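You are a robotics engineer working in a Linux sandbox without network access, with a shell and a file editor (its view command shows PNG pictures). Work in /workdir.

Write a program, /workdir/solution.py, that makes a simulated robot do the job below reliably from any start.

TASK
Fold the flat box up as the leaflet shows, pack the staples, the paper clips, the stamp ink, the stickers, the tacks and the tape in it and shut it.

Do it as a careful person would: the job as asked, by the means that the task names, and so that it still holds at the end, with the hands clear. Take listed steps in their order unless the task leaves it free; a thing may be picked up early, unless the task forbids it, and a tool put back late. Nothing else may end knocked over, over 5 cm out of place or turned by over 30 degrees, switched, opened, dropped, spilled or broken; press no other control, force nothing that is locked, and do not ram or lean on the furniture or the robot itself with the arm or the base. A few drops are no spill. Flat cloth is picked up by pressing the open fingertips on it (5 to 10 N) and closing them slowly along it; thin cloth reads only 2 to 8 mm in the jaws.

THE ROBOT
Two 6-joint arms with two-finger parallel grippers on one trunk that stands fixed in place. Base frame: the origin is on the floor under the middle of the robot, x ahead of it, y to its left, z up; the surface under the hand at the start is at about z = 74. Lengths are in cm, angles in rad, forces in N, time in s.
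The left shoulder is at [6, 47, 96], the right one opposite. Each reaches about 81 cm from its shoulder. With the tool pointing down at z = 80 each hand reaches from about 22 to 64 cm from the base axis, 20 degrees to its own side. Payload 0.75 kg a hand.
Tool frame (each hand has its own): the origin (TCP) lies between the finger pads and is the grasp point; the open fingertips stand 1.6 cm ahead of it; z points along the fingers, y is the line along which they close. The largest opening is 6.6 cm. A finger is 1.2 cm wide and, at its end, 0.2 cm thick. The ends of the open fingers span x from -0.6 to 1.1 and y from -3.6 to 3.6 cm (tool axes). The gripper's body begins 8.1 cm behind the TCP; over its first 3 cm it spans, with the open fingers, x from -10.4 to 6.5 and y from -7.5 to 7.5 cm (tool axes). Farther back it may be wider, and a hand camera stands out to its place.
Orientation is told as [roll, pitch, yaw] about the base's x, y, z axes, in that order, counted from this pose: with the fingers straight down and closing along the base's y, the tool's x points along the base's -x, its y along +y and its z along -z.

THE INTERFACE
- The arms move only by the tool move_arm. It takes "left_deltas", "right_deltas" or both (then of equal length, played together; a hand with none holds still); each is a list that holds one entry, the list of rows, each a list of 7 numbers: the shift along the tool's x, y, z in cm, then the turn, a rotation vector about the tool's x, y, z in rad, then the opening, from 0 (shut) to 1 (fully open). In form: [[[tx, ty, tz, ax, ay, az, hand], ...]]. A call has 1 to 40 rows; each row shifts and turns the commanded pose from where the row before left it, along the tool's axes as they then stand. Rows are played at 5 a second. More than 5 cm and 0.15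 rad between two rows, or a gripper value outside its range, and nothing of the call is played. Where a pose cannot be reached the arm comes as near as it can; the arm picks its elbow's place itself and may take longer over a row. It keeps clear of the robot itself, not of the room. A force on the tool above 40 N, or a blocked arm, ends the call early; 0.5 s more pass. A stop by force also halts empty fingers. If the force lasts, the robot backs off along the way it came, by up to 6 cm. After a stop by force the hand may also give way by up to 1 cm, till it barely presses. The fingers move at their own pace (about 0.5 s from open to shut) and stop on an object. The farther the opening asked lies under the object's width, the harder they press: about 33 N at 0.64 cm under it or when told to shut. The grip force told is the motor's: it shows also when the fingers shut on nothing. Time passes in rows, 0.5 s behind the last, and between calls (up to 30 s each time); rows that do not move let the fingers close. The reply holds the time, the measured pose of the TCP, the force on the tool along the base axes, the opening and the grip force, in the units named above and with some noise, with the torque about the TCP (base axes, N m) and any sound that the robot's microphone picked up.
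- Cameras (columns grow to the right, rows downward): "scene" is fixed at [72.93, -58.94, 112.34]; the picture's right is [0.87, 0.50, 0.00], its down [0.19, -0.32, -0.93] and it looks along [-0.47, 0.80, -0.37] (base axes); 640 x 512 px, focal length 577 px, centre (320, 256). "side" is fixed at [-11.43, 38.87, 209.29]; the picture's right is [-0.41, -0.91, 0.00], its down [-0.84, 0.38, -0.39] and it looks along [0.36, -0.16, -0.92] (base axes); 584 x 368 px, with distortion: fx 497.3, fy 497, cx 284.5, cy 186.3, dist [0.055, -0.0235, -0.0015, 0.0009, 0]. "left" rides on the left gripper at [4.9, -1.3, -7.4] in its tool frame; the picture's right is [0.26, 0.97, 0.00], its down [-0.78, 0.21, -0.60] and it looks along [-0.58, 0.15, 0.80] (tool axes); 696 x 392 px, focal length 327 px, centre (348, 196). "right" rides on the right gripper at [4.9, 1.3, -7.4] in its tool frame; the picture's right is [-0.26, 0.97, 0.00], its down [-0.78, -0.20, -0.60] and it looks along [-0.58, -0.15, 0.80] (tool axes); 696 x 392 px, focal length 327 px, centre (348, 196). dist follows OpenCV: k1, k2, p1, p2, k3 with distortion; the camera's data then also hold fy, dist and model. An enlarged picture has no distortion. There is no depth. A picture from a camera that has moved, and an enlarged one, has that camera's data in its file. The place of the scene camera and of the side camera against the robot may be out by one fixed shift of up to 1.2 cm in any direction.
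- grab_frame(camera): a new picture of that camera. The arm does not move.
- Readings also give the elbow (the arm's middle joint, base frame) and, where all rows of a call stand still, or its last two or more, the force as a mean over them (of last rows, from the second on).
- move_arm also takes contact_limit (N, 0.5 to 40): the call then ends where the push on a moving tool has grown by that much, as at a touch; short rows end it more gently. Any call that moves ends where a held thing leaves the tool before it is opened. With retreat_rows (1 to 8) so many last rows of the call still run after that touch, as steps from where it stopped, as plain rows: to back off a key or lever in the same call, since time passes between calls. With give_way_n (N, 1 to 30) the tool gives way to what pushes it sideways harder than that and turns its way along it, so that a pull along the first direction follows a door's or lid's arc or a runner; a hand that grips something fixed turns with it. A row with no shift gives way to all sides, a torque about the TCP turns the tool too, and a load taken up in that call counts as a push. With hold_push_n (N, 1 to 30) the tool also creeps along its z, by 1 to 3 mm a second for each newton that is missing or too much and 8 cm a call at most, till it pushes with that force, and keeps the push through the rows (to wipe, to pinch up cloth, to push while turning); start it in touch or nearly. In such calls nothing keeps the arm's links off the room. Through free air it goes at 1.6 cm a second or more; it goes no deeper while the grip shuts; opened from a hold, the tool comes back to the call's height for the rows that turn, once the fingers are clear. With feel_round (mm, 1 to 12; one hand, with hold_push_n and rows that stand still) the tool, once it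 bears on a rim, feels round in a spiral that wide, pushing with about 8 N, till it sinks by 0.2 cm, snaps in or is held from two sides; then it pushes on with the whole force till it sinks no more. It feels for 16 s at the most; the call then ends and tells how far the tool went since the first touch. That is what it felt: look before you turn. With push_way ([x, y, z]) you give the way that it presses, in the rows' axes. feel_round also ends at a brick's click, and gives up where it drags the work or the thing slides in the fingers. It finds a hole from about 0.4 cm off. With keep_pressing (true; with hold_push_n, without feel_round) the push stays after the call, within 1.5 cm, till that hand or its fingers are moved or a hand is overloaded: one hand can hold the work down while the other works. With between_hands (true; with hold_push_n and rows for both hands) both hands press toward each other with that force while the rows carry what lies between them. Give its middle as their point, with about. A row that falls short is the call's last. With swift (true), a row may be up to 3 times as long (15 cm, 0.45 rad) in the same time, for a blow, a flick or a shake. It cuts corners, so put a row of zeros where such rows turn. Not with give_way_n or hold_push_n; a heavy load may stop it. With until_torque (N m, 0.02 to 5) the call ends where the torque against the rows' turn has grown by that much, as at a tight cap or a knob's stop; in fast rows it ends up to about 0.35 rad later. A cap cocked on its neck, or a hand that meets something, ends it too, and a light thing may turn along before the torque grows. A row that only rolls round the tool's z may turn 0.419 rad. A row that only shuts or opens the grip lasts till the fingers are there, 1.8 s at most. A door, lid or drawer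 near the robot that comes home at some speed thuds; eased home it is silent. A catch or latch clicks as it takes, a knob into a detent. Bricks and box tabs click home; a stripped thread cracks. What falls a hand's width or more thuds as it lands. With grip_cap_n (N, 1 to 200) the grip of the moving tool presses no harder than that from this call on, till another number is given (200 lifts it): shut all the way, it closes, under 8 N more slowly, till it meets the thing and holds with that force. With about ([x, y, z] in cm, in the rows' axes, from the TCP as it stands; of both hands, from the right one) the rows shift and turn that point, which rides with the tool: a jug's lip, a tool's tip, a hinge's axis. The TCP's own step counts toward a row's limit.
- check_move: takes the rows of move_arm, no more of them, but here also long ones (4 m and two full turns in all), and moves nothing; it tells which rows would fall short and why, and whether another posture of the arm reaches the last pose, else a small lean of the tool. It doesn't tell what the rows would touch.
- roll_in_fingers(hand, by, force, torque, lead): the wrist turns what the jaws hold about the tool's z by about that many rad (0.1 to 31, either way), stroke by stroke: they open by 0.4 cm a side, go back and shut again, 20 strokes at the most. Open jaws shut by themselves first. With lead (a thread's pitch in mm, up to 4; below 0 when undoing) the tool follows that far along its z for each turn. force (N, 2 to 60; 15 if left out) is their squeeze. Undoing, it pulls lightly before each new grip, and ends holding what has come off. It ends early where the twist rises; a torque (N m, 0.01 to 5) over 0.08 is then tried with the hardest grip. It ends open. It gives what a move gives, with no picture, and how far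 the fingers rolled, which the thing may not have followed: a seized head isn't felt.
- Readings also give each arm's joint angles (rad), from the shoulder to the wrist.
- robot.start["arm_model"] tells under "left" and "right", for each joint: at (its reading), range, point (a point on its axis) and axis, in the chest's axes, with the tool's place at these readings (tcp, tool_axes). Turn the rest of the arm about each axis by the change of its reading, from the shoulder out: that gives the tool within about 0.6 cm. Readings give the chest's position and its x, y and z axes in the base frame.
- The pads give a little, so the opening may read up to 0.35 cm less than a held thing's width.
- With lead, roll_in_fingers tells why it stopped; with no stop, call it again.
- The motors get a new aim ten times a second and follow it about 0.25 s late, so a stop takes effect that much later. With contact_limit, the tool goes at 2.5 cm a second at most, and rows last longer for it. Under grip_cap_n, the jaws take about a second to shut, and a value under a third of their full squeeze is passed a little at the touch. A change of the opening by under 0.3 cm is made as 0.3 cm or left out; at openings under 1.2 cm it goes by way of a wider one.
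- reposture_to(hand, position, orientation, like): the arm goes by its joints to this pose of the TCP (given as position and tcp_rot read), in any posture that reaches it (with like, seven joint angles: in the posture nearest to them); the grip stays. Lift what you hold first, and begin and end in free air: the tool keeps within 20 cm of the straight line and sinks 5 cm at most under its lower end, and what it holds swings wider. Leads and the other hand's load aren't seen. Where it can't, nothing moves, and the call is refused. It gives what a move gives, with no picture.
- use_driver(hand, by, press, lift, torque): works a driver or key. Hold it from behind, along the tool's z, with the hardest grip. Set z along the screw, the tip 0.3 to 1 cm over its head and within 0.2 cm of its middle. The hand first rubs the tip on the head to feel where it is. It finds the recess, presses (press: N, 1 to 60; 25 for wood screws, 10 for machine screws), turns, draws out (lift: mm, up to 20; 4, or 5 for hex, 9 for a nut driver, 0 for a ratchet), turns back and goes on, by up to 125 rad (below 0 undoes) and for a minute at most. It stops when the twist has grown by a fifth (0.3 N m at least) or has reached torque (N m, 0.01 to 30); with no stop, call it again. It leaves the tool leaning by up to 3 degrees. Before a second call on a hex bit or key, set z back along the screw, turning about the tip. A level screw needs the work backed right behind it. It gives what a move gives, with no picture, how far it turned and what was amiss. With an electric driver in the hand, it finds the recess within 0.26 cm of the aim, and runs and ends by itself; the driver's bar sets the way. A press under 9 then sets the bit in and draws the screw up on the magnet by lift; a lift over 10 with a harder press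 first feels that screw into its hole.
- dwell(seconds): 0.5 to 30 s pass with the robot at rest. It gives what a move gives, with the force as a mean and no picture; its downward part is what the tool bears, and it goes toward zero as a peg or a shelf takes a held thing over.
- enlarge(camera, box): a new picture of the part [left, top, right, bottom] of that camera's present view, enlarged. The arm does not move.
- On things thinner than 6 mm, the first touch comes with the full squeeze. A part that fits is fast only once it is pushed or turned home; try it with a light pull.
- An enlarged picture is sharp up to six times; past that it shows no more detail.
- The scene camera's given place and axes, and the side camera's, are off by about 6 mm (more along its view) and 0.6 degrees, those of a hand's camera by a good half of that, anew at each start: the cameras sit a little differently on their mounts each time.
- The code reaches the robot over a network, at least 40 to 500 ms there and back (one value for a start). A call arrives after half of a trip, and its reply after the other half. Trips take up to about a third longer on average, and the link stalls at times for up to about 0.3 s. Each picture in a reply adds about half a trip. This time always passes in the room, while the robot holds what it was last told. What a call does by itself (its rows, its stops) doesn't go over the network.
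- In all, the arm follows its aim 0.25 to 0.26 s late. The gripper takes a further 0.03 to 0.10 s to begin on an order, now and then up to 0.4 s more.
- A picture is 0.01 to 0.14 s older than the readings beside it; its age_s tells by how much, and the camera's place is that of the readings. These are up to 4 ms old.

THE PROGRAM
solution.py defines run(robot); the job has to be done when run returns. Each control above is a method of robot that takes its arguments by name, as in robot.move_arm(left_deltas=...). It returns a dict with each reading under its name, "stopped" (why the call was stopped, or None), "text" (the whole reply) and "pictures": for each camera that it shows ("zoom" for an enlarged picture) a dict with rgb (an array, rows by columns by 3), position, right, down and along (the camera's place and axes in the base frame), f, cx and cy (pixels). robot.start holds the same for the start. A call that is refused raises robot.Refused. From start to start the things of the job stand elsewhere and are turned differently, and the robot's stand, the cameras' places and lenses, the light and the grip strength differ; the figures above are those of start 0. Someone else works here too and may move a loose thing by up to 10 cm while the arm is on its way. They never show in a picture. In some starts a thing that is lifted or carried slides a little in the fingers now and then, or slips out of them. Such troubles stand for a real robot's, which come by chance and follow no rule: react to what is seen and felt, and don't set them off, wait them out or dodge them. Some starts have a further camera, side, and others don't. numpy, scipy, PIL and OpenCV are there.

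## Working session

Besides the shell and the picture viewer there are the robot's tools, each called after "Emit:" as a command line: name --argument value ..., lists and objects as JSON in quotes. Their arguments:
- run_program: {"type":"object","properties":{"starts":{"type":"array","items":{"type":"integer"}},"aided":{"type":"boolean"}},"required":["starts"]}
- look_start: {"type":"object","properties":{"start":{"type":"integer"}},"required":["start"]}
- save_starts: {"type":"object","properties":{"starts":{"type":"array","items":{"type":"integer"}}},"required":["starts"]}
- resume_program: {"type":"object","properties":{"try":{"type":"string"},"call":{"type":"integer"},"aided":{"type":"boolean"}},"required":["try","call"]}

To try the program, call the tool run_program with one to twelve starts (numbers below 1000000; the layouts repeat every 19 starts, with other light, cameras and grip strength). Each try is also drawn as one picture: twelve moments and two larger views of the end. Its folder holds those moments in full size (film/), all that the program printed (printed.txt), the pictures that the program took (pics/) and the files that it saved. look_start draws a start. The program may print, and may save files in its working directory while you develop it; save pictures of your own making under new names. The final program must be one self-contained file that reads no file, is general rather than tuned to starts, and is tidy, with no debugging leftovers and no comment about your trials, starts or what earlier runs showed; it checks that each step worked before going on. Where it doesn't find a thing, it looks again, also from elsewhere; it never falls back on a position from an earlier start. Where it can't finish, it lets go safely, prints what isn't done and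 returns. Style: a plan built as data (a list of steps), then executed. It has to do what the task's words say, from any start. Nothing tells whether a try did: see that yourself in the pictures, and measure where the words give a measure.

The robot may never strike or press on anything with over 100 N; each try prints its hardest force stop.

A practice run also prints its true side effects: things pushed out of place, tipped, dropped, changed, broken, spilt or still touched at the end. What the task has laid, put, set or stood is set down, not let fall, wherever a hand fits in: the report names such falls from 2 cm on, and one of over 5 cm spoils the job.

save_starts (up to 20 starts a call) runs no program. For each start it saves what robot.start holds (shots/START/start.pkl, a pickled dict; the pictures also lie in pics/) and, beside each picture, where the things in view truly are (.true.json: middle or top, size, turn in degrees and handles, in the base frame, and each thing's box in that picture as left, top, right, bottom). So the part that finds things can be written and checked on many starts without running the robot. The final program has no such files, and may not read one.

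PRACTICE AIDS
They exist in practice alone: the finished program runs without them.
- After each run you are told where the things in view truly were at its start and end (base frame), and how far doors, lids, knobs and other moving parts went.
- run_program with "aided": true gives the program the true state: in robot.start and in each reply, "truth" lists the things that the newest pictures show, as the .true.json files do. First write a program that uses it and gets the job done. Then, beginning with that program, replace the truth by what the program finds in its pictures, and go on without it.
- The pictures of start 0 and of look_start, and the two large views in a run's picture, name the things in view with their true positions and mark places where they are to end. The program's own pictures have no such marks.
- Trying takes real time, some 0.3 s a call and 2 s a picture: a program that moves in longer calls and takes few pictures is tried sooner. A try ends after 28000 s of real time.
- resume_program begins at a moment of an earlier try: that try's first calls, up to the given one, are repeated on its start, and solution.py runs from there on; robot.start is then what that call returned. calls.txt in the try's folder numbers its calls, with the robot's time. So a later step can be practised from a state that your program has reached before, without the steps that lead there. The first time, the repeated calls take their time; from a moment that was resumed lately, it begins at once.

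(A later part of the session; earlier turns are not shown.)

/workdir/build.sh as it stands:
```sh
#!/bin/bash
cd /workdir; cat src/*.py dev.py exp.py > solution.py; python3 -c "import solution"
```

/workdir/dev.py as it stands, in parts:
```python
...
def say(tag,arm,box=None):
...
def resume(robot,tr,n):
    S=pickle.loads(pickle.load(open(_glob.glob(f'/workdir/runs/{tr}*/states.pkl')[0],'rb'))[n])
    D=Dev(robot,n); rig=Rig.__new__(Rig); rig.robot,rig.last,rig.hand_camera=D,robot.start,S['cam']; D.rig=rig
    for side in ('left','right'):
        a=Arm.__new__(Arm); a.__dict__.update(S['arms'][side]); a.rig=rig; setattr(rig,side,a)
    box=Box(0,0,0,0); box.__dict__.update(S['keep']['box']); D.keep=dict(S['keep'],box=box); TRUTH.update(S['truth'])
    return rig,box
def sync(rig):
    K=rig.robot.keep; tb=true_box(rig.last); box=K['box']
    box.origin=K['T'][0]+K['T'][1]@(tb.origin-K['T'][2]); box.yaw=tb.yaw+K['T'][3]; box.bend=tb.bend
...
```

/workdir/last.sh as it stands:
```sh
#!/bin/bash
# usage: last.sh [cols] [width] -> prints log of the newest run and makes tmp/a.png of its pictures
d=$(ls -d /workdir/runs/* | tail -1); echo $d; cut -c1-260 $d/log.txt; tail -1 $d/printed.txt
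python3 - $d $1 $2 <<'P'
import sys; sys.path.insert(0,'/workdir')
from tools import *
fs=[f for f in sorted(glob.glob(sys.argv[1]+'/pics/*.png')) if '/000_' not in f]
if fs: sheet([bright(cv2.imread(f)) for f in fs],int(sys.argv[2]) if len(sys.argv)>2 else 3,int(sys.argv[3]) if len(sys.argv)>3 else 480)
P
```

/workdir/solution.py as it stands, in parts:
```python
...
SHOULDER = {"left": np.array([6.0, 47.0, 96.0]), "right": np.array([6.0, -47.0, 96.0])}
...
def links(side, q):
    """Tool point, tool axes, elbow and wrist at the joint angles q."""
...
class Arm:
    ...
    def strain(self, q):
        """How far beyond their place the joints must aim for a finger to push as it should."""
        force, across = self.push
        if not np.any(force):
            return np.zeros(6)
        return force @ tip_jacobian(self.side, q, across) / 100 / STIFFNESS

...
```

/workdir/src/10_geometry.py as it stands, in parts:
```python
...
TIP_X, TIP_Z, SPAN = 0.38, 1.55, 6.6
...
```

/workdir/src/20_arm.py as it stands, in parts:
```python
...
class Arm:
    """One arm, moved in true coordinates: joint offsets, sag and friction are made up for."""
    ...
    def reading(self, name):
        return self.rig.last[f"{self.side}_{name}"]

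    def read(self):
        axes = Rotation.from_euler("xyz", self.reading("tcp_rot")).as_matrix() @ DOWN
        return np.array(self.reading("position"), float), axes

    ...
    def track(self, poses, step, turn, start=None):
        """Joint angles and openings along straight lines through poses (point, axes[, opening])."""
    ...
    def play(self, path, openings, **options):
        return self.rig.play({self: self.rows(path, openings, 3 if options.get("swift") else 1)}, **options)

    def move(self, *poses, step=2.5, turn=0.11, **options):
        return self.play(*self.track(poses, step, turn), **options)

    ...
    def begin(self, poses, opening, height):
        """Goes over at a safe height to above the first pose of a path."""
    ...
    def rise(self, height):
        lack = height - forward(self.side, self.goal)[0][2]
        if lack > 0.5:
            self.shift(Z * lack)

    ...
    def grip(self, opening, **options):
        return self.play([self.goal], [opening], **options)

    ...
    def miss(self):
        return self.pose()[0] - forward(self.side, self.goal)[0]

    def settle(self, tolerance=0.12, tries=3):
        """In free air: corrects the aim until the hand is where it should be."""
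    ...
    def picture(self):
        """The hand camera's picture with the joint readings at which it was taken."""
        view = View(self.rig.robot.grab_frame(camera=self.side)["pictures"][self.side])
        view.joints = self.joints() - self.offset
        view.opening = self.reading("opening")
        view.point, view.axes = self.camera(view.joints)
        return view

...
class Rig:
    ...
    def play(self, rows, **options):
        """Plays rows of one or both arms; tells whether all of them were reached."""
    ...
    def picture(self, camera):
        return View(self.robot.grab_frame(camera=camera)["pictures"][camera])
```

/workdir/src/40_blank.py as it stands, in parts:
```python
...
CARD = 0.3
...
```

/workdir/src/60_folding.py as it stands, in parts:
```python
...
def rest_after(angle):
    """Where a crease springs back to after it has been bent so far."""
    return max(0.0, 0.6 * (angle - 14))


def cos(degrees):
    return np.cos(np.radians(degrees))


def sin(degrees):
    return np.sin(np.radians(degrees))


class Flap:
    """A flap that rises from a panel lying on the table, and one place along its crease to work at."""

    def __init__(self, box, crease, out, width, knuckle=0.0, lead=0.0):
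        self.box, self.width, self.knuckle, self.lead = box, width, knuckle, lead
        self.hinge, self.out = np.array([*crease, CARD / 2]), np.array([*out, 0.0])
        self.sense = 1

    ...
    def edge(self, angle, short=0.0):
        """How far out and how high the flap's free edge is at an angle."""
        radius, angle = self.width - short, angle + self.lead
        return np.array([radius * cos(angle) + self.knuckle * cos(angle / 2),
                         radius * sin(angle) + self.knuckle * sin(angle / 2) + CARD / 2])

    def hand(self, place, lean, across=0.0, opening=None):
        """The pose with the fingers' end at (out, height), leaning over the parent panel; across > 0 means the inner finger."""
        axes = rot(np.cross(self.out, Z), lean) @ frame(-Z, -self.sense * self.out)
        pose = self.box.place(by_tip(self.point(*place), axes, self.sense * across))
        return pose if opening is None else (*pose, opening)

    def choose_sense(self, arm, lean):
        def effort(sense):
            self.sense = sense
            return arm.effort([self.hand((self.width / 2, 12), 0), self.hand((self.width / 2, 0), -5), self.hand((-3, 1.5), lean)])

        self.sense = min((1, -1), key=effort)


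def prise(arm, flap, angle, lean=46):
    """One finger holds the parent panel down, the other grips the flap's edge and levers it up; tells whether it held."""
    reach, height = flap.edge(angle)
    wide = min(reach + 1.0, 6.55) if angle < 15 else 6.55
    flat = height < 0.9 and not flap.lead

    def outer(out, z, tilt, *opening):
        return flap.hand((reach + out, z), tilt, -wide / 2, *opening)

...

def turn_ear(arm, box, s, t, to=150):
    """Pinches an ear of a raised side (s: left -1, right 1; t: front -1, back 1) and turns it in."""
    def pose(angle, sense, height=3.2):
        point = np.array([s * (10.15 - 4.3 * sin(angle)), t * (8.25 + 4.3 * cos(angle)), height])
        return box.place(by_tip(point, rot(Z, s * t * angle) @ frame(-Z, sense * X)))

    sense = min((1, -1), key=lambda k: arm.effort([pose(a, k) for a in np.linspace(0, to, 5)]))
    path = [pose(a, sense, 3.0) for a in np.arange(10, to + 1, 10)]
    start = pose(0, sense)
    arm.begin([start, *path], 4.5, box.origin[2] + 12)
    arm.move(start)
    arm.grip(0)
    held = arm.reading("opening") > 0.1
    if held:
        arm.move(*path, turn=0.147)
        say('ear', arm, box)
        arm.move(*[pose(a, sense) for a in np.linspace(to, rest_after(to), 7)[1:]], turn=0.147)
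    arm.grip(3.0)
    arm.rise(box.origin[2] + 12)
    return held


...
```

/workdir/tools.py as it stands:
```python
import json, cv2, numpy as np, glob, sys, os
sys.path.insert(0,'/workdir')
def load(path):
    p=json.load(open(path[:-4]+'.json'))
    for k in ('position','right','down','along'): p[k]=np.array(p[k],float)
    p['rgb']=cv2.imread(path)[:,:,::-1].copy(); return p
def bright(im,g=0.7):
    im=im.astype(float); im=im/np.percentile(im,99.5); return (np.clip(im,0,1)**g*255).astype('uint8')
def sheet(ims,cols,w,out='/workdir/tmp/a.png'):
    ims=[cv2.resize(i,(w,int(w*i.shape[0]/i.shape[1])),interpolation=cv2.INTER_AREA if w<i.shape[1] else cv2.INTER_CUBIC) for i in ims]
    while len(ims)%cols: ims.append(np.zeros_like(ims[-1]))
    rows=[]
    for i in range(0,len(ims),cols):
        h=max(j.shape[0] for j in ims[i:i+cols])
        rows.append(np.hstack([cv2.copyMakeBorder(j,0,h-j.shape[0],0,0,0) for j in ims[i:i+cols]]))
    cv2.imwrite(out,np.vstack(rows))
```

```bash
cd /workdir && python3 - <<'E'
s=open('src/60_folding.py').read()
a=s.index('def prise('); b=s.index('def turn_ear(')
new='''def prise(arm, flap, angle, lean=47, drift=1.3):
    """One finger holds the parent panel down, the other grips the flap's edge and levers it up; tells whether it held."""
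    reach, height = flap.edge(angle)
    wide = min(reach + (0.9 if angle < 2 else 1.4), 6.55, reach + flap.ledge)
    under = (height - CARD / 2) * 0.14

    def outer(out, z, tilt):
        return flap.hand((reach - under + out, z), tilt, -wide / 2)

    flap.choose_sense(arm, lean)
    arm.begin([outer(1.2, 1.0, -7)], wide, flap.box.origin[2] + flap.clear)
    arm.move(outer(0.9 + under, 1.0, -7), outer(0.8, 0.5, -7))
    arm.settle()
    arm.push = (-Z * 6, -flap.sense * wide / 2)
    arm.move(outer(0.8, 0, -7), outer(-0.3, 0, -7), step=0.4)
    out = -0.5 + arm.miss() @ (flap.box.axes @ flap.out)
    arm.push = (-Z * 30, flap.sense * wide / 5)
    arm.move(outer(out, 0, -3.0), turn=0.03)
    say('press', arm, flap.box)
    gap = arm.reading("opening") - 0.3
    inner = np.array([reach - under + out - (wide + gap) / 2, CARD])
    rows = arm.rows(*arm.track([(*outer(out - 0.03, 0, -3.0), 0)], 5, 1))
    arm.push = (-Z * 30, flap.sense * gap / 2)
    shares = np.linspace(0, 1, int((lean + 3) / 8.4) + 2)[1:]
    rows += arm.rows(*arm.track([flap.hand(inner - [0.1 + drift * s, 0], s * (lean + 3) - 3, (gap - 0.6 * s) / 2) for s in shares], 5, 1))
    arm.rig.play({arm: rows}, grip_cap_n=14)
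    say('tilt', arm, flap.box)
    held = arm.reading("grip_force") > 4 and arm.reading("opening") > flap.width - 1.2
    arm.push = Arm.push
    inner[0] -= drift
    arm.move(flap.hand(inner + [0, 0.4], lean, gap / 2 - 0.3), flap.hand(inner + [0, 0.5], lean, SPAN / 2, SPAN), step=0.5, grip_cap_n=200)
    arm.move(flap.hand(inner + [-0.5, 3.0], lean - 15, SPAN / 2), flap.hand(inner + [-0.5, flap.clear - 1.5], 0, SPAN / 2))
    return held


def bend_over(arm, flap, angle, to):
    """Takes a raised flap by its faces, bends it over to an angle and lets it come back."""
    reach, height = flap.edge(angle)
    deep = min(1.7, height - 0.75)
    wide = min(deep / np.tan(np.radians(angle)) + 2.2, 6.5)
    flap.choose_sense(arm, 50)
    start = flap.hand((reach + 0.8, height - deep), 0, -wide / 2)
    arm.begin([start], wide, flap.box.origin[2] + flap.clear)
    arm.move(start)
    arm.settle()
    arm.grip(0, grip_cap_n=14)
    say('close', arm, flap.box)
    arm.move(*[flap.hand(flap.edge(a) - [0, deep], 0, -deep / np.tan(np.radians(a)) / 2 - 0.1) for a in np.linspace(angle + 5, 90, 6)], step=0.5)
    say('fork', arm, flap.box)
    held = 0.1 < arm.reading("opening") < 1.2

    def at(a, lean, gap=None):
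        face = flap.edge(a, deep) + CARD / 2 * np.array([sin(a), -cos(a)])
        return flap.hand(face, lean, -(gap or CARD) / 2, gap)

    if held:
        top = min(to, 136 if to < 145 else 128)
        arm.move(*[at(a, a - 86) for a in (105, 120, top)], turn=0.1)
        say('fold', arm, flap.box)
        if to > 145:
            arm.move(at(132, 36, 1.0), at(140, 18, 2.0), at(148, 0, 3.0), at(160, 0, 3.0), at(to, 0, 3.0), step=0.6, grip_cap_n=200)
            say('over', arm, flap.box)
            arm.move(*[at(a, 0, 3.0) for a in np.linspace(to, rest_after(to) - 12, 7)[1:]], step=1.0)
        else:
            arm.move(*[at(a, a - 90) for a in np.linspace(top, rest_after(top), 5)[1:]], step=1.0)
    if arm.opening < 3:
        arm.grip(3.5, grip_cap_n=200)
    arm.rise(flap.box.origin[2] + flap.clear)
    return held


'''
s=s[:a]+new+s[b:]
s=s.replace('''knuckle=0.0, lead=0.0):
        self.box, self.width, self.knuckle, self.lead = box, width, knuckle, lead''','''knuckle=0.0, lead=0.0, ledge=9.0):
        self.box, self.width, self.knuckle, self.lead, self.ledge = box, width, knuckle, lead, ledge
        self.clear = 10''')
open('src/60_folding.py','w').write(s)
E
cat > exp.py <<'E'
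DBG=False
def raise_flap(rig,box,name,flap,to,need=25):
    L=rig.left
    for i in range(4):
        a=box.bend[name]
        if a>need: break
        ok=prise(L,flap,a); say(f'== prise {name} {ok}',L,box); sync(rig)
    if box.bend[name]<need: raise SystemExit
    ok=bend_over(L,flap,box.bend[name],to); say(f'== bend {name} {ok}',L,box); sync(rig)
def run(robot):
    rig,box=resume(robot,'026',108); L=rig.left; robot=rig.robot; sync(rig); L.adrift=False
    raise_flap(rig,box,'right side',Flap(box,(10.15,0),(1,0),5.35),136)
    raise_flap(rig,box,'right lid wing',Flap(box,(9.7,23),(1,0),4.55),174)
    raise_flap(rig,box,'lid flap',Flap(box,(0,30.45),(0,1),4.5),174)
    raise_flap(rig,box,'inner wall',Flap(box,(0,-14.65),(0,-1),5.15,ledge=0.7),174)
    rig.picture('scene')
E
./build.sh
```

```text
(no output)
```

Emit:
resume_program --try "026_start11" --call 108 --aided true

```text
start 11: the program ran to its end; ended at 395 s after 80 calls; force stops 0; side effects: flat box left back ear is still touched; picture: runs/027_start11/film.png
truly, at the start (base frame, cm): flat box middle [42.7, 23.6, 74.1], turned -3.0 degrees; staples middle [33.3, -20.1, 75.3], turned -22.0 degrees; flat box inside top [42.7, 23.8, 74.3], turned -3.0 degrees; paper clips middle [41.3, -23.9, 75.4], turned -29.0 degrees; stamp ink middle [36.6, -13.1, 75.7], turned -23.0 degrees; stickers middle [44.6, -16.8, 75.3], turned -27.0 degrees; tacks middle [39.9, -6.0, 75.4], turned -20.0 degrees; tape middle [47.9, -9.7, 75.3], turned -28.0 degrees; grey goods tray middle [40.6, -14.9, 74.6], turned -25.0 degrees; flat box left front ear middle [29.3, 13.0, 74.1], turned to -0.0 degrees (shut 90.0, open 0.0); flat box inner wall middle [41.8, 6.4, 74.1], turned to -0.0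 degrees (shut 90.0, open 0.0); flat box wall top middle [41.9, 9.3, 74.1], turned to -0.0 degrees (shut 90.0, open 0.0); flat box front wall middle [42.1, 12.3, 74.1], turned to -0.0 degrees (shut 90.0, open 0.0); flat box left side middle [29.9, 24.3, 74.1], turned to 0.0 degrees (shut 90.0, open 0.0); flat box right front ear middle [54.9, 11.7, 74.1], turned to -0.0 degrees (shut 90.0, open 0.0); flat box left back ear middle [30.5, 35.5, 74.1], turned to 0.0 degrees (shut 90.0, open 0.0)
truly, at the end (base frame, cm): flat box middle [31.4, 23.8, 74.1], turned 20.0 degrees; staples middle [33.3, -20.1, 75.3], turned -22.0 degrees; flat box inside top [31.4, 24.0, 74.3], turned 20.0 degrees; paper clips middle [41.3, -23.9, 75.4], turned -29.0 degrees; stamp ink middle [36.6, -13.1, 75.7], turned -23.0 degrees; stickers middle [44.6, -16.8, 75.3], turned -27.0 degrees; tacks middle [39.9, -6.0, 75.4], turned -20.0 degrees; tape middle [47.9, -9.7, 75.3], turned -28.0 degrees; flat box lid flap middle [20.5, 54.3, 74.7], turned to 14.9 degrees (shut 90.0, open 0.0); flat box lid middle [24.0, 44.6, 74.1], turned to 0.0 degrees (shut 90.0, open 0.0); flat box right lid wing middle [34.2, 48.7, 75.8], turned to 51.6 degrees (shut 90.0, open 0.0); flat box left lid wing middle [12.8, 41.0, 74.2], turned to 0.6 degrees (shut 90.0, open 0.0); flat box back wall middle [27.6, 34.5, 74.1], turned to -0.0 degrees (shut 90.0, open 0.0); flat box left back ear middle [18.3, 31.0, 76.8], turned to 8.7 degrees (shut 90.0, open 0.0); flat box right back ear middle [38.0, 38.1, 76.7], turned to -0.9 degrees (shut 90.0, open 0.0); grey goods tray middle [40.6, -14.9, 74.6], turned -25.0 degrees
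truly, parts that move: flat box left front ear turns from 90 (shut) to 0 (open) degrees: -0 at the start, -0.8 to -0 on the way, -0.8 at the end; flat box inner wall turns from 90 (shut) to 0 (open) degrees: -0 at the start, -0.1 to 41.3 on the way, 15.5 at the end; flat box wall top turns from 90 (shut) to 0 (open) degrees: -0 at the start, -2 to 6.6 on the way, 0.9 at the end; flat box front wall turns from 90 (shut) to 0 (open) degrees: -0 at the start, -1.5 to 0.7 on the way, 0.6 at the end; flat box left side turns from 90 (shut) to 0 (open) degrees: 0 at the start, 0 to 80.2 on the way, 78.3 at the end; flat box right front ear turns from 90 (shut) to 0 (open) degrees: -0 at the start, -1 to 0.4 on the way, -1 at the end; flat box left back ear turns from 90 (shut) to 0 (open) degrees: 0 at the start, -0.8 to 9.4 on the way, 8.7 at the end; flat box back wall turns from 90 (shut) to 0 (open) degrees: -0 at the start, -0.1 to 0.4 on the way, -0 at the end
```

```bash
cd /workdir && ./last.sh 1 640
```

```text
/workdir/runs/027_start11
#115 press t=259 l tip=[12.21  0.34  0.17] miss=[ 0.2  0.3 -0. ] F=[ 8 -3 19] o=6.59/0 box=36.2,25.7,4,0 RS=3 IW=16 RW=8
#116 tilt t=266 l tip=[9.68 0.84 2.29] miss=[ 0.3  0.8 -0.1] F=[10 -1 23] o=4.96/12 box=33.9,25.3,8,0 RS=50 LS=79
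#118 == prise right side True t=270 l tip=[10.44  0.18  8.78] miss=[ 0.1  0.2 -0. ] F=[-2  1  0] o=6.59/0 box=33.1,25.6,6,0 RS=24
#123 press t=278 l tip=[11.89  0.12  0.19] miss=[0.2 0.1 0. ] F=[ 3 -1 19] o=6.29/0 box=33.1,25.6,6,0 
#124 tilt t=285 l tip=[8.49 0.67 0.81] miss=[-0.6  0.6 -1.4] F=[ 4  0 13] o=0.22/19 box=31.9,25.9,7,0 RS=134
#126 == prise right side False t=289 l tip=[10.41  0.1   8.67] miss=[ 0.3  0.1 -0.1] F=[-3  1  2] o=6.59/0 box=31.0,25.7,6,0 RS=68
#129 close t=295 l tip=[11.14 -0.12  3.43] miss=[-0.3 -0.1  0. ] F=[-3  2 11] o=0.37/18 box=31.2,25.6,6,0 RS=79
#130 fork t=297 l tip=[10.29 -0.07  3.74] miss=[ 0.2 -0.  -0.1] F=[ 2 -2 -1] o=0.22/12 box=31.0,25.6,6,1 RS=88
#131 fold t=300 l tip=[ 7.78 -0.26  2.6 ] miss=[ 0.3 -0.2 -0.1] F=[ 0 -2  2] o=0.26/14 box=30.9,25.5,7,0 RS=135
#134 == bend right side True t=305 l tip=[11.47  0.12  8.47] miss=[ 0.3  0.1 -0. ] F=[-1  0 -1] o=3.51/0 box=31.2,26.1,6,0 RS=72 RFE=-1 RBE=-1
#139 press t=314 l tip=[10.95 22.87  0.24] miss=[ 0.2 -0.1  0.1] F=[ 6  1 14] o=5.96/2 box=31.1,26.1,6,0 FLAP=15
#140 tilt t=321 l tip=[ 8.44 22.94  1.87] miss=[ 0.2 -0.  -0.2] F=[ 8  1 16] o=4.29/6 box=29.4,25.7,8,0 RW=57 LBE=7
#142 == prise right lid wing True t=325 l tip=[ 9.73 22.97  8.75] miss=[ 0.3  0.  -0. ] F=[-2  0  0] o=6.59/0 box=29.4,25.5,8,0 RW=26 LBE=5
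#148 close t=342 l tip=[11.97 22.99  0.54] miss=[-0.1 -0.  -0.2] F=[-1  0  9] o=3.44/12 box=29.4,25.5,8,0 RW=28
#149 fork t=346 l tip=[10.06 22.86  3.32] miss=[ 0.5 -0.1  0. ] F=[3 0 0] o=0.78/12 box=29.2,24.9,10,2 RW=66 LBE=9
#150 fold t=347 l tip=[ 8.97 22.87  3.41] miss=[0. 0. 0.] F=[2 0 0] o=0.48/11 box=29.5,25.0,10,1 RW=95 LBE=7 >>left hand out of reach, approached as far as the arm can: row 5 (row 5: the arm can't take that pose from this posture; short by 0.5 cm and 0.07 rad)
#151 over t=349 l tip=[ 8.99 22.94  3.49] miss=[0. 0. 0.] F=[2 1 0] o=0.37/12 box=29.6,25.1,9,1 RW=101 LBE=6 >>left hand out of reach, approached as far as the arm can: row 1 (row 1: the arm can't take that pose from this posture; short by 0.5 cm and 0.07 rad)
#153 == bend right lid wing True t=353 l tip=[ 9.06 22.64  8.72] miss=[ 0.3 -0.3  0.3] F=[ 0 -1 -1] o=2.96/0 box=31.4,23.8,20,0 RW=52 LBE=9
#158 press t=360 l tip=[ 0.15 33.09  7.68] miss=[0. 0. 0.] F=[0 0 0] o=5.77/0 box=31.4,23.8,20,0  >>left hand out of reach, approached as far as the arm can: row 1 (row 1: the arm would meet the robot's body; short by 3.3 cm and 0.035 rad)
#159 tilt t=362 l tip=[ 0.02 33.05  7.57] miss=[0. 0. 0.] F=[1 1 0] o=3.48/0 box=31.4,23.8,20,0  >>left hand out of reach, approached as far as the arm can: row 1 (row 1: the arm would meet the robot's body; short by 4.8 cm and 0.035 rad)
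#161 == prise lid flap False t=364 l tip=[-0.02 32.99  7.41] miss=[0. 0. 0.] F=[0 0 0] o=6.59/0 box=31.4,23.8,20,0  >>left hand out of reach, approached as far as the arm can: row 1 (row 1: the arm would meet the robot's body; short by 1.2 cm and 0.122 rad)
#167 press t=370 l tip=[ 0.15 33.1   6.92] miss=[0. 0. 0.] F=[1 1 0] o=5.77/0 box=31.4,23.8,20,0  >>left hand out of reach, approached as far as the arm can: row 1 (row 1: the arm would meet the robot's body; short by 3.4 cm and 0.035 rad)
#168 tilt t=371 l tip=[ 0.11 33.05  6.92] miss=[0. 0. 0.] F=[-1  2  0] o=3.63/0 box=31.4,23.8,20,0  >>left hand out of reach, approached as far as the arm can: row 1 (row 1: the arm would meet the robot's body; short by 4.5 cm and 0.035 rad)
#170 == prise lid flap False t=374 l tip=[ 0.15 33.08  6.9 ] miss=[0. 0. 0.] F=[0 0 1] o=6.59/0 box=31.4,23.8,20,0  >>left hand out of reach, approached as far as the arm can: row 1 (row 1: the arm would meet the robot's body; short by 1.0 cm and 0.105 rad)
#176 press t=381 l tip=[ 0.2  33.02  7.03] miss=[0. 0. 0.] F=[ 0 -1  0] o=5.70/0 box=31.4,23.8,20,0  >>left hand out of reach, approached as far as the arm can: row 1 (row 1: the arm would meet the robot's body; short by 3.4 cm and 0.035 rad)
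#177 tilt t=382 l tip=[ 0.07 32.99  6.88] miss=[0. 0. 0.] F=[-1  0  0] o=3.40/0 box=31.4,23.8,20,0  >>left hand out of reach, approached as far as the arm can: row 1 (row 1: the arm would meet the robot's body; short by 4.4 cm and 0.035 rad)
#179 == prise lid flap False t=385 l tip=[ 0.11 33.06  6.87] miss=[0. 0. 0.] F=[0 0 0] o=6.59/0 box=31.4,23.8,20,0  >>left hand out of reach, approached as far as the arm can: row 1 (row 1: the arm would meet the robot's body; short by 0.9 cm and 0.105 rad)
#185 press t=391 l tip=[ 0.13 33.06  6.83] miss=[0. 0. 0.] F=[ 0 -1  1] o=5.77/0 box=31.4,23.8,20,0  >>left hand out of reach, approached as far as the arm can: row 1 (row 1: the arm would meet the robot's body; short by 3.4 cm and 0.035 rad)
#186 tilt t=392 l tip=[ 0.12 33.09  6.83] miss=[0. 0. 0.] F=[ 0 -1  0] o=4.70/0 box=31.4,23.8,20,0  >>left hand out of reach, approached as far as the arm can: row 1 (row 1: the arm would meet the robot's body; short by 4.3 cm and 0.035 rad)
#188 == prise lid flap False t=394 l tip=[ 0.07 33.08  6.79] miss=[0. 0. 0.] F=[1 0 1] o=6.59/0 box=31.4,23.8,20,0  >>left hand out of reach, approached as far as the arm can: row 1 (row 1: the arm would meet the robot's body; short by 1.0 cm and 0.105 rad)
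```

```bash
cd /workdir && python3 - <<'E'
s=open('src/60_folding.py').read()
a=s.index('def prise('); b=s.index('def turn_ear(')
new='''def fold_up(arm, flap, angle=0.0, lean=48, drift=1.3):
    """One finger holds the parent panel down while the other levers the flap up by its edge, stroke by stroke,
    until the jaws get it by its faces and bend it over; tells whether they did."""
    reach, height = flap.edge(angle)
    wide = min(reach + 0.9, 6.55, reach + flap.ledge)
    floor = flap.box.origin[2]

    def outer(out, z, tilt):
        return flap.hand((reach + out, z), tilt, -wide / 2, wide)

    def lever(place, tilt, gap, force=30, opening=None):
        arm.push = (-Z * force, flap.sense * gap / 2)
        return arm.rows(*arm.track([flap.hand(place, tilt, gap / 2, opening)], 2.5, 0.147))

    flap.choose_sense(arm, lean)
    arm.begin([outer(1.2, 1.0, -7)], wide, floor + flap.clear)
    arm.move(outer(0.9, 1.0, -7), outer(0.8, 0.5, -7))
    arm.settle()
    for stroke in range(6):
        arm.push = (-Z * 6, -flap.sense * wide / 2)
        arm.move(outer(0.8, 0, -7), outer(-0.3, 0, -7), step=0.4)
        out = -0.5 + arm.miss() @ (flap.box.axes @ flap.out)
        arm.push = (-Z * 30, flap.sense * wide / 5)
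        arm.move(outer(out, 0, -3.0), turn=0.03)
        say('press', arm, flap.box)
        gap = arm.reading("opening") - 0.3
        inner = np.array([reach + out - (wide + gap) / 2 - 0.1, CARD])
        rows = arm.rows(*arm.track([(*outer(out - 0.03, 0, -3.0)[:2], 0)], 5, 1))
        for share in np.linspace(0, 1, int((lean + 3) / 8.4) + 2)[1:]:
            rows += lever(inner - [drift * share, 0], share * (lean + 3) - 3, gap - 0.6 * share)
        arm.rig.play({arm: rows}, grip_cap_n=14)
        say('tilt', arm, flap.box)
        inner[0] -= drift
        gap = arm.reading("opening")
        if 0.1 < gap < flap.width - 1.6 and arm.reading("grip_force") > 4:
            arm.rig.play({arm: lever(inner + [0.5, 0], lean, min(gap, 1.0), 14) + lever(inner + [1.0, 0], lean + 4, CARD, 14)})
            say('clamp', arm, flap.box)
            gap, inner[0] = arm.reading("opening"), inner[0] + 1.0
            if 0.1 < gap < 0.8:
                rows = lever((-0.3, CARD), lean / 2, CARD, 6) + lever((-0.3, CARD + 0.3), -5, CARD, 0)
                arm.rig.play({arm: rows})
                arm.move(flap.hand((0.5, 1.2), -5, 0, 4.5), grip_cap_n=200)
                arm.move(flap.hand((0.5, flap.clear), 0))
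                return True
        rows = lever(inner, lean, max(gap, wide - 1.5), 16, max(gap, wide - 1.5)) + lever(inner, lean, SPAN, 16, SPAN)
        rows += lever((reach + 0.9 - SPAN + 0.4, CARD), 4, SPAN, 16)
        arm.rig.play({arm: rows}, grip_cap_n=200)
        say('back', arm, flap.box)
        arm.push = Arm.push
        arm.move(flap.hand((reach + 1.3, 0.4), -7, -SPAN / 2), turn=0.06)
    arm.rise(floor + flap.clear)
    return False


def bend_over(arm, flap, angle, to=174):
    """Takes a raised flap by its faces, bends it over, presses it flat and lets it come back."""
    deep = 1.7

    def at(a, lean, gap=None):
        face = flap.edge(a, deep) + CARD / 2 * np.array([sin(a), -cos(a)])
        return flap.hand(face, lean, -(gap or CARD) / 2, gap)

    flap.choose_sense(arm, 42)
    start = flap.hand(flap.edge(angle, deep / 2) - [0, deep / 2], 0)
    arm.begin([start], 4.0, flap.box.origin[2] + flap.clear)
    arm.move(start)
    arm.move((*at(90, 0)[:2], 0), step=0.4)
    say('close', arm, flap.box)
    held = 0.1 < arm.reading("opening") < 0.8
    if held:
        arm.move(*[at(a, a - 86) for a in (105, 117, 128)], turn=0.13)
        say('fold', arm, flap.box)
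        arm.move(at(132, 36, 1.0), at(140, 18, 2.0), at(148, 0, 3.0), at(160, 0, 3.0), at(to, 0, 3.0), step=0.6)
        say('over', arm, flap.box)
        arm.move(*[at(a, 0, 3.0) for a in np.linspace(to, rest_after(to) - 12, 7)[1:]], step=1.0)
    else:
        arm.grip(3.5)
    arm.rise(flap.box.origin[2] + flap.clear)
    return held


'''
s=s[:a]+new+s[b:]
open('src/60_folding.py','w').write(s)
E
cat > exp.py <<'E'
def raise_flap(rig,box,name,flap,over):
    L=rig.left
    ok=fold_up(L,flap,box.bend[name]); say(f'== fold_up {name} {ok}',L,box); sync(rig)
    if not ok: raise SystemExit
    if over: ok=bend_over(L,flap,box.bend[name]); say(f'== bend {name} {ok}',L,box); sync(rig)
def run(robot):
    rig,box=resume(robot,'020',76); L=rig.left; robot=rig.robot; sync(rig); L.adrift=False
    raise_flap(rig,box,'right side',Flap(box,(10.15,0),(1,0),5.35),False)
    raise_flap(rig,box,'inner wall',Flap(box,(0,-14.65),(0,-1),5.15,ledge=0.7),True)
    raise_flap(rig,box,'right lid wing',Flap(box,(9.7,23),(1,0),4.55),True)
    rig.picture('scene')
E
./build.sh; python3 - <<'E'
import sys; sys.path.insert(0,'/workdir')
from solution import *
D=np.loadtxt('/workdir/runs/027_start11/strain.txt')
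print(D[:,2:8].min(0),D[:,2:8].max(0)); print(D[30:40,2:14])
import pickle
S=pickle.load(open('/workdir/shots/0/start.pkl','rb'))
print([ (j['range']) for j in S['arm_model']['left']['joints']] if 'joints' in S['arm_model']['left'] else S['arm_model']['left'])
E
```

```text
[-0.62 -0.35  1.32 -1.96 -0.81 -1.59] [0.98 0.79 2.78 0.12 1.28 1.81]
[[-0.05  0.43  2.12 -0.06  0.62 -1.58 -0.04  0.44  2.15 -0.06  0.62 -1.57]
 [-0.02  0.4   2.78 -0.01 -0.81 -1.58 -0.01  0.45  2.82 -0.01 -0.87 -1.58]
 [-0.03  0.34  2.77 -0.03 -0.78 -1.59 -0.02  0.34  2.78 -0.   -0.83 -1.6 ]
 [-0.06  0.17  2.15 -0.05  0.84 -1.58 -0.05  0.14  2.16 -0.06  0.82 -1.57]
 [-0.08  0.18  2.15 -0.06  0.83  1.58 -0.08  0.15  2.19 -0.06  0.8   1.59]
 [-0.08  0.38  2.2  -0.06  0.58  1.59 -0.08  0.36  2.23 -0.06  0.54  1.59]
 [-0.07  0.37  2.22 -0.07  0.55  1.58 -0.06  0.33  2.25 -0.07  0.51  1.58]
 [-0.08  0.36  2.23 -0.07  0.55  1.57 -0.08  0.33  2.25 -0.07  0.5   1.6 ]
 [-0.08  0.38  2.23 -0.06  0.53  1.58 -0.06  0.36  2.25 -0.07  0.5   1.61]
 [-0.07  0.38  2.23 -0.07  0.54  1.59 -0.06  0.36  2.25 -0.07  0.5   1.61]]
{'at': [0.90443, 0.2995, 0.00017, 1.43484, 0.0007, 1.43065, 0.90007], 'range': [[-3.05433, 3.05433], [-1.81514, 1.22173], [0.0, 0.0], [0.03491, 3.10669], [-3.05433, 3.05433], [-1.8326, 2.19911], [-3.05433, 3.05433]], 'point': [[6.0, 47.0, -4.8], [6.0, 47.0, 0.0], [6.0, 47.0, 0.0], [14.99, 35.57, 26.91], [27.18, 20.06, 23.65], [33.28, 12.3, 22.02], [33.13, 12.49, 11.55]], 'axis': [[0.0, 0.0, -1.0], [0.7861, 0.6181, 0.0], [0.0, 0.0, 0.0], [0.7861, 0.6181, 0.0], [-0.6098, 0.7756, 0.1628], [0.786, 0.6182, -0.0006], [0.015, -0.018, 0.9997]], 'slides': [False, False, False, False, False, False, False], 'tcp': [32.99, 12.66, 2.05], 'tool_axes': [[-0.9999, 0.0033, 0.0143], [0.0036, 0.9998, 0.018], [-0.0142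, 0.018, -0.9997]]}
```

Emit:
resume_program --try "020_start11" --call 76 --aided true

```text
start 11: the program ran to its end; ended at 402 s after 94 calls; force stops 1, the hardest at 42 N; side effects: none; picture: runs/028_start11/film.png
truly, at the start (base frame, cm): flat box middle [42.7, 23.6, 74.1], turned -3.0 degrees; staples middle [33.3, -20.1, 75.3], turned -22.0 degrees; flat box inside top [42.7, 23.8, 74.3], turned -3.0 degrees; paper clips middle [41.3, -23.9, 75.4], turned -29.0 degrees; stamp ink middle [36.6, -13.1, 75.7], turned -23.0 degrees; stickers middle [44.6, -16.8, 75.3], turned -27.0 degrees; tacks middle [39.9, -6.0, 75.4], turned -20.0 degrees; tape middle [47.9, -9.7, 75.3], turned -28.0 degrees; grey goods tray middle [40.6, -14.9, 74.6], turned -25.0 degrees; flat box left front ear middle [29.3, 13.0, 74.1], turned to -0.0 degrees (shut 90.0, open 0.0); flat box inner wall middle [41.8, 6.4, 74.1], turned to -0.0 degrees (shut 90.0, open 0.0); flat box wall top middle [41.9, 9.3, 74.1], turned to -0.0 degrees (shut 90.0, open 0.0); flat box front wall middle [42.1, 12.3, 74.1], turned to -0.0 degrees (shut 90.0, open 0.0); flat box left side middle [29.9, 24.3, 74.1], turned to 0.0 degrees (shut 90.0, open 0.0); flat box right front ear middle [54.9, 11.7, 74.1], turned to -0.0 degrees (shut 90.0, open 0.0); flat box left back ear middle [30.5, 35.5, 74.1], turned to 0.0 degrees (shut 90.0, open 0.0)
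truly, at the end (base frame, cm): flat box middle [33.2, 26.1, 74.2], turned 11.0 degrees; staples middle [33.3, -20.1, 75.3], turned -22.0 degrees; flat box inside top [33.2, 26.3, 74.3], turned 11.0 degrees; paper clips middle [41.3, -23.9, 75.4], turned -29.0 degrees; stamp ink middle [36.6, -13.1, 75.7], turned -23.0 degrees; stickers middle [44.6, -16.8, 75.3], turned -27.0 degrees; tacks middle [39.9, -6.0, 75.4], turned -20.0 degrees; tape middle [47.9, -9.7, 75.3], turned -28.0 degrees; flat box right lid wing middle [40.5, 50.4, 74.4], turned to 6.2 degrees (shut 90.0, open 0.0); flat box right back ear middle [42.0, 39.3, 76.6], turned to -1.0 degrees (shut 90.0, open 0.0); flat box lid middle [29.1, 47.9, 74.1], turned to -0.0 degrees (shut 90.0, open 0.0); flat box lid flap middle [27.1, 58.0, 74.2], turned to 0.5 degrees (shut 90.0, open 0.0); flat box right side middle [44.0, 28.2, 76.7], turned to 70.9 degrees (shut 90.0, open 0.0); flat box back wall middle [31.1, 37.3, 74.1], turned to 0.0 degrees (shut 90.0, open 0.0); flat box leaflet middle [71.0, 33.5, 87.3], turned -91.0 degrees; grey goods tray middle [40.6, -14.9, 74.6], turned -25.0 degrees
truly, parts that move: flat box left front ear turns from 90 (shut) to 0 (open) degrees: -0 at the start, -0.8 to -0 on the way, -0.7 at the end; flat box inner wall turns from 90 (shut) to 0 (open) degrees: -0 at the start, -0.1 to 127.9 on the way, 65 at the end; flat box wall top turns from 90 (shut) to 0 (open) degrees: -0 at the start, -0.8 to 11.3 on the way, 1.2 at the end; flat box front wall turns from 90 (shut) to 0 (open) degrees: -0 at the start, -0.7 to 1.9 on the way, 0 at the end; flat box left side turns from 90 (shut) to 0 (open) degrees: 0 at the start, 0 to 80.2 on the way, 78.4 at the end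; flat box right front ear turns from 90 (shut) to 0 (open) degrees: -0 at the start, -1.2 to 0.3 on the way, -1.1 at the end; flat box left back ear turns from 90 (shut) to 0 (open) degrees: 0 at the start, -0.8 to 0 on the way, -0.7 at the end; flat box back wall turns from 90 (shut) to 0 (open) degrees: -0 at the start, -0.1 to 0.4 on the way, 0 at the end
```

```bash
cd /workdir && ./last.sh 1 640
```

```text
/workdir/runs/028_start11
#83 press t=173 l tip=[12.07  0.38  0.15] miss=[-0.   0.4 -0. ] F=[ 8 -4 17] o=6.33/1 box=38.3,24.7,1,0 
#84 tilt t=181 l tip=[8.1  0.64 0.83] miss=[-1.3  0.6 -1.4] F=[ 0 -1 16] o=0.96/0 box=37.0,24.9,3,0 RS=2 LS=80
#85 back t=183 l tip=[12.5  -0.13  0.57] miss=[-1.  -0.1  0. ] F=[-11   5  23] o=6.59/0 box=38.4,24.3,3,0 
#88 press t=188 l tip=[12.1   0.41  0.2 ] miss=[0.  0.4 0. ] F=[ 8 -3 17] o=6.33/1 box=38.3,24.2,3,0 
#89 tilt t=196 l tip=[9.58 0.71 2.37] miss=[0.2 0.7 0.1] F=[11 -1 23] o=4.96/11 box=36.2,23.9,7,0 RS=51
#90 back t=198 l tip=[12.43 -0.05  0.55] miss=[-1.  -0.1  0. ] F=[-11   4  24] o=6.59/0 box=37.4,23.5,6,0 RS=22
#93 press t=203 l tip=[12.23  0.45  0.23] miss=[0.1 0.5 0.1] F=[ 8 -2 18] o=6.25/0 box=38.3,23.5,6,0 
#94 tilt t=210 l tip=[9.28 0.79 2.09] miss=[-0.2  0.8 -0.2] F=[ 7  0 25] o=4.29/12 box=36.2,23.7,7,0 RS=75 LS=79
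#95 back t=213 l tip=[12.39 -0.03  0.53] miss=[-1.1 -0.  -0. ] F=[-9  4 22] o=6.59/0 box=37.6,23.3,6,0 RS=35
#98 press t=218 l tip=[12.11  0.42  0.18] miss=[0.1 0.4 0. ] F=[ 8 -4 16] o=6.22/0 box=38.3,23.1,7,0 
#99 tilt t=225 l tip=[8.08 1.11 0.58] miss=[-1.3  1.1 -1.6] F=[ 5 -4 13] o=0.22/15 box=36.6,24.1,6,0 RS=130
#100 clamp t=226 l tip=[8.31 0.9  0.54] miss=[-0.4  0.9  0.1] F=[-8  5 24] o=0.26/15 box=36.9,24.0,5,0 RS=135
#103 == fold_up right side True t=232 l tip=[10.63  0.17 10.15] miss=[-0.   0.2  0.1] F=[ 3  0 -2] o=4.51/0 box=38.4,24.3,0,0 RS=72 RBE=-1 RFE=-1
#108 press t=241 l tip=[ -0.39 -16.9    0.17] miss=[-0.4 -0.1  0. ] F=[ 4 -7 18] o=5.74/0 box=38.4,24.3,0,0 
#109 tilt t=249 l tip=[ -0.74 -15.     2.28] miss=[-0.7 -0.8  0.2] F=[ 2 -9 25] o=4.92/8 box=38.8,25.4,-3,0 IW=46 WT=6
#110 back t=251 l tip=[ -0.18 -17.02   0.4 ] miss=[-0.1  0.8 -0.1] F=[-6 10 23] o=6.59/2 box=39.1,25.3,-3,0 IW=19 WT=-1
#113 press t=256 l tip=[ -0.41 -16.88   0.12] miss=[-0.4 -0.  -0. ] F=[ 5 -6 17] o=5.77/0 box=39.3,24.7,-3,0 
#114 tilt t=264 l tip=[ -0.71 -14.74   2.06] miss=[-0.7 -0.4 -0. ] F=[ 3 -9 24] o=4.25/12 box=39.3,25.6,-4,0 IW=69 WT=4
#115 back t=266 l tip=[ -0.11 -16.83   0.42] miss=[-0.1  0.9 -0.1] F=[-6 10 23] o=6.59/1 box=39.5,25.3,-4,0 IW=32 WT=-0
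#118 press t=271 l tip=[ -0.45 -16.97   0.07] miss=[-0.4 -0.  -0.1] F=[ 2 -5 18] o=5.88/2 box=39.6,24.9,-4,0 IW=27
#119 tilt t=275 l tip=[ -0.51 -13.77   0.69] miss=[-0.5  0.6 -1.4] F=[ 5 -5 16] o=0.70/0 box=39.5,25.1,-4,0 IW=117 WT=10
#120 back t=277 l tip=[ -0.09 -16.81   0.4 ] miss=[-0.   1.  -0.1] F=[-6  9 22] o=6.59/0 box=39.6,25.0,-4,0 IW=62 WT=1
#123 press t=282 l tip=[ -0.41 -16.82   0.07] miss=[-0.4 -0.1 -0.1] F=[ 5 -7 16] o=5.74/0 box=39.8,24.3,-3,0 IW=55
#124 tilt t=290 l tip=[ -0.95 -13.59   0.55] miss=[-0.9  0.6 -1.5] F=[ 5 -5 14] o=0.22/14 box=38.9,25.1,-3,0 IW=127 WT=8
#125 clamp t=291 l tip=[ -0.71 -13.72   0.51] miss=[-0.7 -0.   0.1] F=[-10   5  29] o=0.22/14 box=39.1,25.0,-3,0 IW=128 WT=11
#128 == fold_up inner wall True t=296 l tip=[ -0.05 -15.1   10.24] miss=[-0.   0.   0.2] F=[ 1 -1 -2] o=4.55/0 box=38.9,24.4,1,0 IW=71 WT=2
#131 close t=301 l tip=[ -0.03 -14.89   3.74] miss=[-0.  -0.2  0.1] F=[ 3 -3  1] o=0.18/32 box=38.9,24.2,1,0 IW=85 WT=4 FW=1
#132 fold t=303 l tip=[  0.37 -12.56   3.04] miss=[ 0.4 -0.   0.2] F=[0 0 1] o=0.18/33 box=39.1,24.3,1,0 IW=122 WT=7
#133 over t=306 l tip=[ 0.21 -9.96  0.81] miss=[ 0.2 -0.2  0.1] F=[ 1 -2  1] o=3.03/0 box=38.9,28.4,1,0 IW=76 WT=2 FW=0
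#135 == bend inner wall True t=309 l tip=[  0.1  -13.58   8.47] miss=[0.1 0.1 0. ] F=[ 0  0 -2] o=3.03/0 box=38.9,28.4,1,0 IW=65 WT=1
#141 press t=320 l tip=[11.03 22.97  0.29] miss=[-0.1 -0.   0.1] F=[ 7  0 16] o=5.51/2 box=38.6,28.3,1,0 
#142 tilt t=329 l tip=[ 7.76 22.87  0.55] miss=[0. 0. 0.] F=[-4  1 15] o=0.30/0 box=36.8,28.3,0,0 RW=11 >>left hand out of reach, approached as far as the arm can: row 6 (row 6: the arm can't take that pose from this posture; short by 0.7 cm and 0.105 rad)
#143 back t=330 l tip=[ 8.12 22.92  0.72] miss=[0. 0. 0.] F=[-1  1 14] o=1.22/0 box=36.8,28.4,0,0  >>left hand out of reach, approached as far as the arm can: row 1 (row 1: the arm can't take that pose from this posture; short by 1.2 cm and 0.105 rad)
#146 press t=336 l tip=[10.92 22.91  0.33] miss=[-0.  -0.1  0.2] F=[13  1 26] o=5.33/0 box=36.6,28.1,1,0 RW=0
#147 tilt t=343 l tip=[ 8.13 22.72  0.7 ] miss=[0. 0. 0.] F=[ 5  1 17] o=1.18/0 box=36.1,27.9,1,0  >>left hand out of reach, approached as far as the arm can: row 6 (row 6: the arm can't take that pose from this posture; short by 0.8 cm and 0.105 rad)
#148 back t=344 l tip=[ 7.96 22.61  0.7 ] miss=[0. 0. 0.] F=[ 2  1 17] o=1.18/0 box=36.0,27.9,1,0  >>left hand out of reach, approached as far as the arm can: row 1 (row 1: the arm can't take that pose from this posture; short by 1.3 cm and 0.105 rad)
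#151 press t=351 l tip=[ 9.79 22.77  0.25] miss=[-0.3 -0.2  0.1] F=[15  0 30] o=5.22/0 box=35.3,27.6,3,0 
#152 tilt t=353 l tip=[ 8.89 22.78  0.33] miss=[0. 0. 0.] F=[-1 -1  4] o=3.44/1 box=35.3,27.6,3,0  >>stops so far: 1, the hardest at 42 N >>stopped in row 1 (left hand): the force on the tool passed its limit at 42 N (the readings are from after the stop); the
#153 back t=355 l tip=[ 7.74 22.59  1.04] miss=[0. 0. 0.] F=[3 0 4] o=2.81/0 box=34.3,27.1,5,0 RS=71 >>left hand out of reach, approached as far as the arm can: row 5 (row 5: the arm can't take that pose from this posture; short by 0.7 cm and 0.105 rad) >>stop
#156 press t=361 l tip=[10.4  23.11  0.32] miss=[-0.2  0.1  0.2] F=[9 1 8] o=5.59/3 box=34.1,27.1,6,0 RW=5 >>stops so far: 1, the hardest at 42 N
#157 tilt t=366 l tip=[ 7.05 22.82  0.22] miss=[0. 0. 0.] F=[4 0 3] o=0.00/1 box=33.8,26.7,8,0  >>left hand out of reach, approached as far as the arm can: row 6 (row 6: the arm can't take that pose from this posture; short by 0.8 cm and 0.105 rad) >>stops so 
#158 back t=368 l tip=[ 7.25 22.78  0.49] miss=[0. 0. 0.] F=[5 0 4] o=1.18/0 box=33.6,26.5,9,0 RW=6 >>left hand out of reach, approached as far as the arm can: row 1 (row 1: the arm can't take that pose from this posture; short by 1.1 cm and 0.105 rad) >>stops
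#161 press t=374 l tip=[10.7  22.68  0.27] miss=[ 0.  -0.3  0.1] F=[13  0 13] o=5.62/5 box=33.2,26.2,11,0  >>stops so far: 1, the hardest at 42 N
#162 tilt t=380 l tip=[ 7.21 22.53  0.2 ] miss=[0. 0. 0.] F=[6 0 6] o=0.00/26 box=33.2,26.2,11,0  >>left hand out of reach, approached as far as the arm can: row 6 (row 6: the arm can't take that pose from this posture; short by 0.8 cm and 0.105 rad) >>stops s
#163 back t=382 l tip=[ 7.48 22.59  0.52] miss=[0. 0. 0.] F=[8 1 8] o=1.15/0 box=33.2,26.2,11,0  >>left hand out of reach, approached as far as the arm can: row 1 (row 1: the arm can't take that pose from this posture; short by 1.2 cm and 0.122 rad) >>stops so
#166 press t=388 l tip=[10.38 22.88  0.19] miss=[-0.2 -0.1  0. ] F=[16  0 16] o=5.70/6 box=33.2,26.2,11,0  >>stops so far: 1, the hardest at 42 N
#167 tilt t=396 l tip=[ 6.9  22.65  0.21] miss=[0. 0. 0.] F=[ 7 -1  8] o=0.00/0 box=33.2,26.2,11,0  >>left hand out of reach, approached as far as the arm can: row 6 (row 6: the arm can't take that pose from this posture; short by 0.8 cm and 0.105 rad) >>stops
#168 back t=397 l tip=[ 7.09 22.66  0.5 ] miss=[0. 0. 0.] F=[8 1 9] o=1.15/0 box=33.2,26.2,11,0  >>left hand out of reach, approached as far as the arm can: row 1 (row 1: the arm can't take that pose from this posture; short by 1.1 cm and 0.122 rad) >>stops so
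#170 == fold_up right lid wing False t=402 l tip=[10.75 22.82  7.37] miss=[-1.5 -0.2 -1.1] F=[0 0 0] o=6.55/0 box=33.2,26.1,11,0  >>stops so far: 1, the hardest at 42 N
```

```bash
cd /workdir && python3 - <<'E'
import sys; sys.path.insert(0,'/workdir')
from solution import *
D=np.loadtxt('/workdir/runs/028_start11/strain.txt')
for d in D[-30:-18]:
    q=d[2:8]; p,R,e,w=links('left',q); print(q,d[8:14],'wrist',w-SHOULDER['left'])
E
grep -n "out of reach" runs/028_start11/calls.txt | head -3; sed -n 140,144p runs/028_start11/calls.txt | cut -c1-400
```

```text
[-0.08  0.69  1.59 -0.08  0.97  1.46] [-0.08  0.67  1.61 -0.08  0.97  1.46] wrist [46.38  3.72 -0.22]
[-0.09  0.65  1.68 -0.07  0.85  1.45] [-0.09  0.66  1.72 -0.07  0.85  1.45] wrist [44.49  3.84 -0.35]
[-0.13  0.43  2.24  0.78  0.08  0.56] [-0.16  0.51  2.5  -0.27 -0.6   1.58] wrist [31.38  4.07 -1.9 ]
[-0.13  0.43  2.23  0.86  0.07  0.48] [-0.08  0.62  1.75 -0.06  0.71  1.44] wrist [31.49  4.08 -1.84]
[-0.08  0.7   1.57 -0.07  1.02  1.46] [-0.07  0.7   1.53 -0.08  1.01  1.46] wrist [46.74  3.84 -0.21]
[-0.08  0.68  1.61 -0.07  0.95  1.46] [-0.08  0.67  1.61 -0.08  0.97  1.46] wrist [46.03  3.64 -0.3 ]
[-0.09  0.64  1.7  -0.06  0.83  1.45] [-0.09  0.66  1.73 -0.07  0.84  1.45] wrist [44.16  3.81 -0.3 ]
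[-0.12  0.43  2.24  0.83  0.06  0.53] [-0.16  0.51  2.5  -0.27 -0.61  1.58] wrist [31.47  3.76 -1.87]
[-0.12  0.43  2.24  0.89  0.06  0.47] [-0.08  0.62  1.75 -0.06  0.71  1.44] wrist [31.27  3.68 -1.89]
[-0.08  0.69  1.59 -0.07  1.03  1.45] [-0.07  0.7   1.53 -0.08  1.01  1.46] wrist [46.33  3.81 -0.27]
[-0.08  0.67  1.63 -0.07  0.96  1.45] [-0.08  0.67  1.61 -0.08  0.97  1.46] wrist [45.6   3.66 -0.34]
[-0.09  0.62  1.75 -0.06  0.81  1.44] [-0.09  0.64  1.76 -0.07  0.83  1.44] wrist [43.18  3.77 -0.38]
140 318.4 s move_arm
141 320.0 s move_arm
142 328.7 s move_arm
143 330.3 s move_arm
144 333.1 s move_arm
```

```bash
cd /workdir && python3 - <<'E'
s=open('src/60_folding.py').read()
a=s.index('def bend_over('); b=s.index('def turn_ear(')
new='''def fold_flat(arm, flap, angle, to=176):
    """One finger holds the parent panel down while the other folds a raised flap right over and lets it come back."""
    reach, height = flap.edge(angle)
    beside = reach + CARD / 2 - 0.13 * height
    inner = np.array([beside - SPAN, CARD])

    def between(outer):
        way = outer - inner
        gap = min(np.linalg.norm(way), SPAN)
        return flap.hand(inner, np.degrees(np.arctan2(way[1], way[0])), gap / 2, gap)

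    flap.choose_sense(arm, 35)
    start = flap.hand((reach + 1.0, height), 0, -SPAN / 2)
    arm.begin([start], SPAN, flap.box.origin[2] + flap.clear)
    arm.move(start, flap.hand((reach + 0.9, 1.5), -2, -SPAN / 2), flap.hand((beside, 0.7), -2, -SPAN / 2), step=1.5)
    arm.settle()
    arm.push = (-Z * 16, flap.sense * SPAN / 2)
    arm.move(flap.hand(inner, 2, SPAN / 2), step=0.3)
    say('press', arm, flap.box)
    arc = [between(flap.edge(a, flap.width - 2.6) + CARD / 2 * np.array([sin(a), -cos(a)])) for a in np.linspace(95, to, 7)]
    arm.push = (-Z * 16, flap.sense * 1.0)
    arm.move(*arc, turn=0.12, step=0.6)
    say('over', arm, flap.box)
    arm.move(*arc[-2::-1], flap.hand(inner, 3, SPAN / 2, SPAN), turn=0.147, step=1.0)
    say('back', arm, flap.box)
    arm.push = Arm.push
    arm.move(flap.hand(inner + [0, 1.2], 0, SPAN / 2), flap.hand(inner + [1.5, 2.5], 0, SPAN / 2))
    arm.rise(flap.box.origin[2] + flap.clear)


'''
s=s[:a]+new+s[b:]
open('src/60_folding.py','w').write(s)
E
cat > exp.py <<'E'
def run(robot):
    rig,box=resume(robot,'028',128); L=rig.left; robot=rig.robot; sync(rig); L.adrift=False
    fold_flat(L,Flap(box,(0,-14.05),(0,-1),5.15,knuckle=0.6),box.bend['inner wall']+2); say('== IW',L,box); sync(rig)
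    flap=Flap(box,(0,30.45),(0,1),4.5)
    ok=fold_up(L,flap); say(f'== flap {ok}',L,box); sync(rig)
    fold_flat(L,flap,box.bend['lid flap']); say('== flap',L,box); sync(rig)
    for s,t in ((-1,-1),(1,-1),(1,1),(-1,1)):
        ok=turn_ear(L,box,s,t); say(f'== ear {ok}',L,box); sync(rig)
    rig.picture('scene')
E
./build.sh
```

```text
(no output)
```

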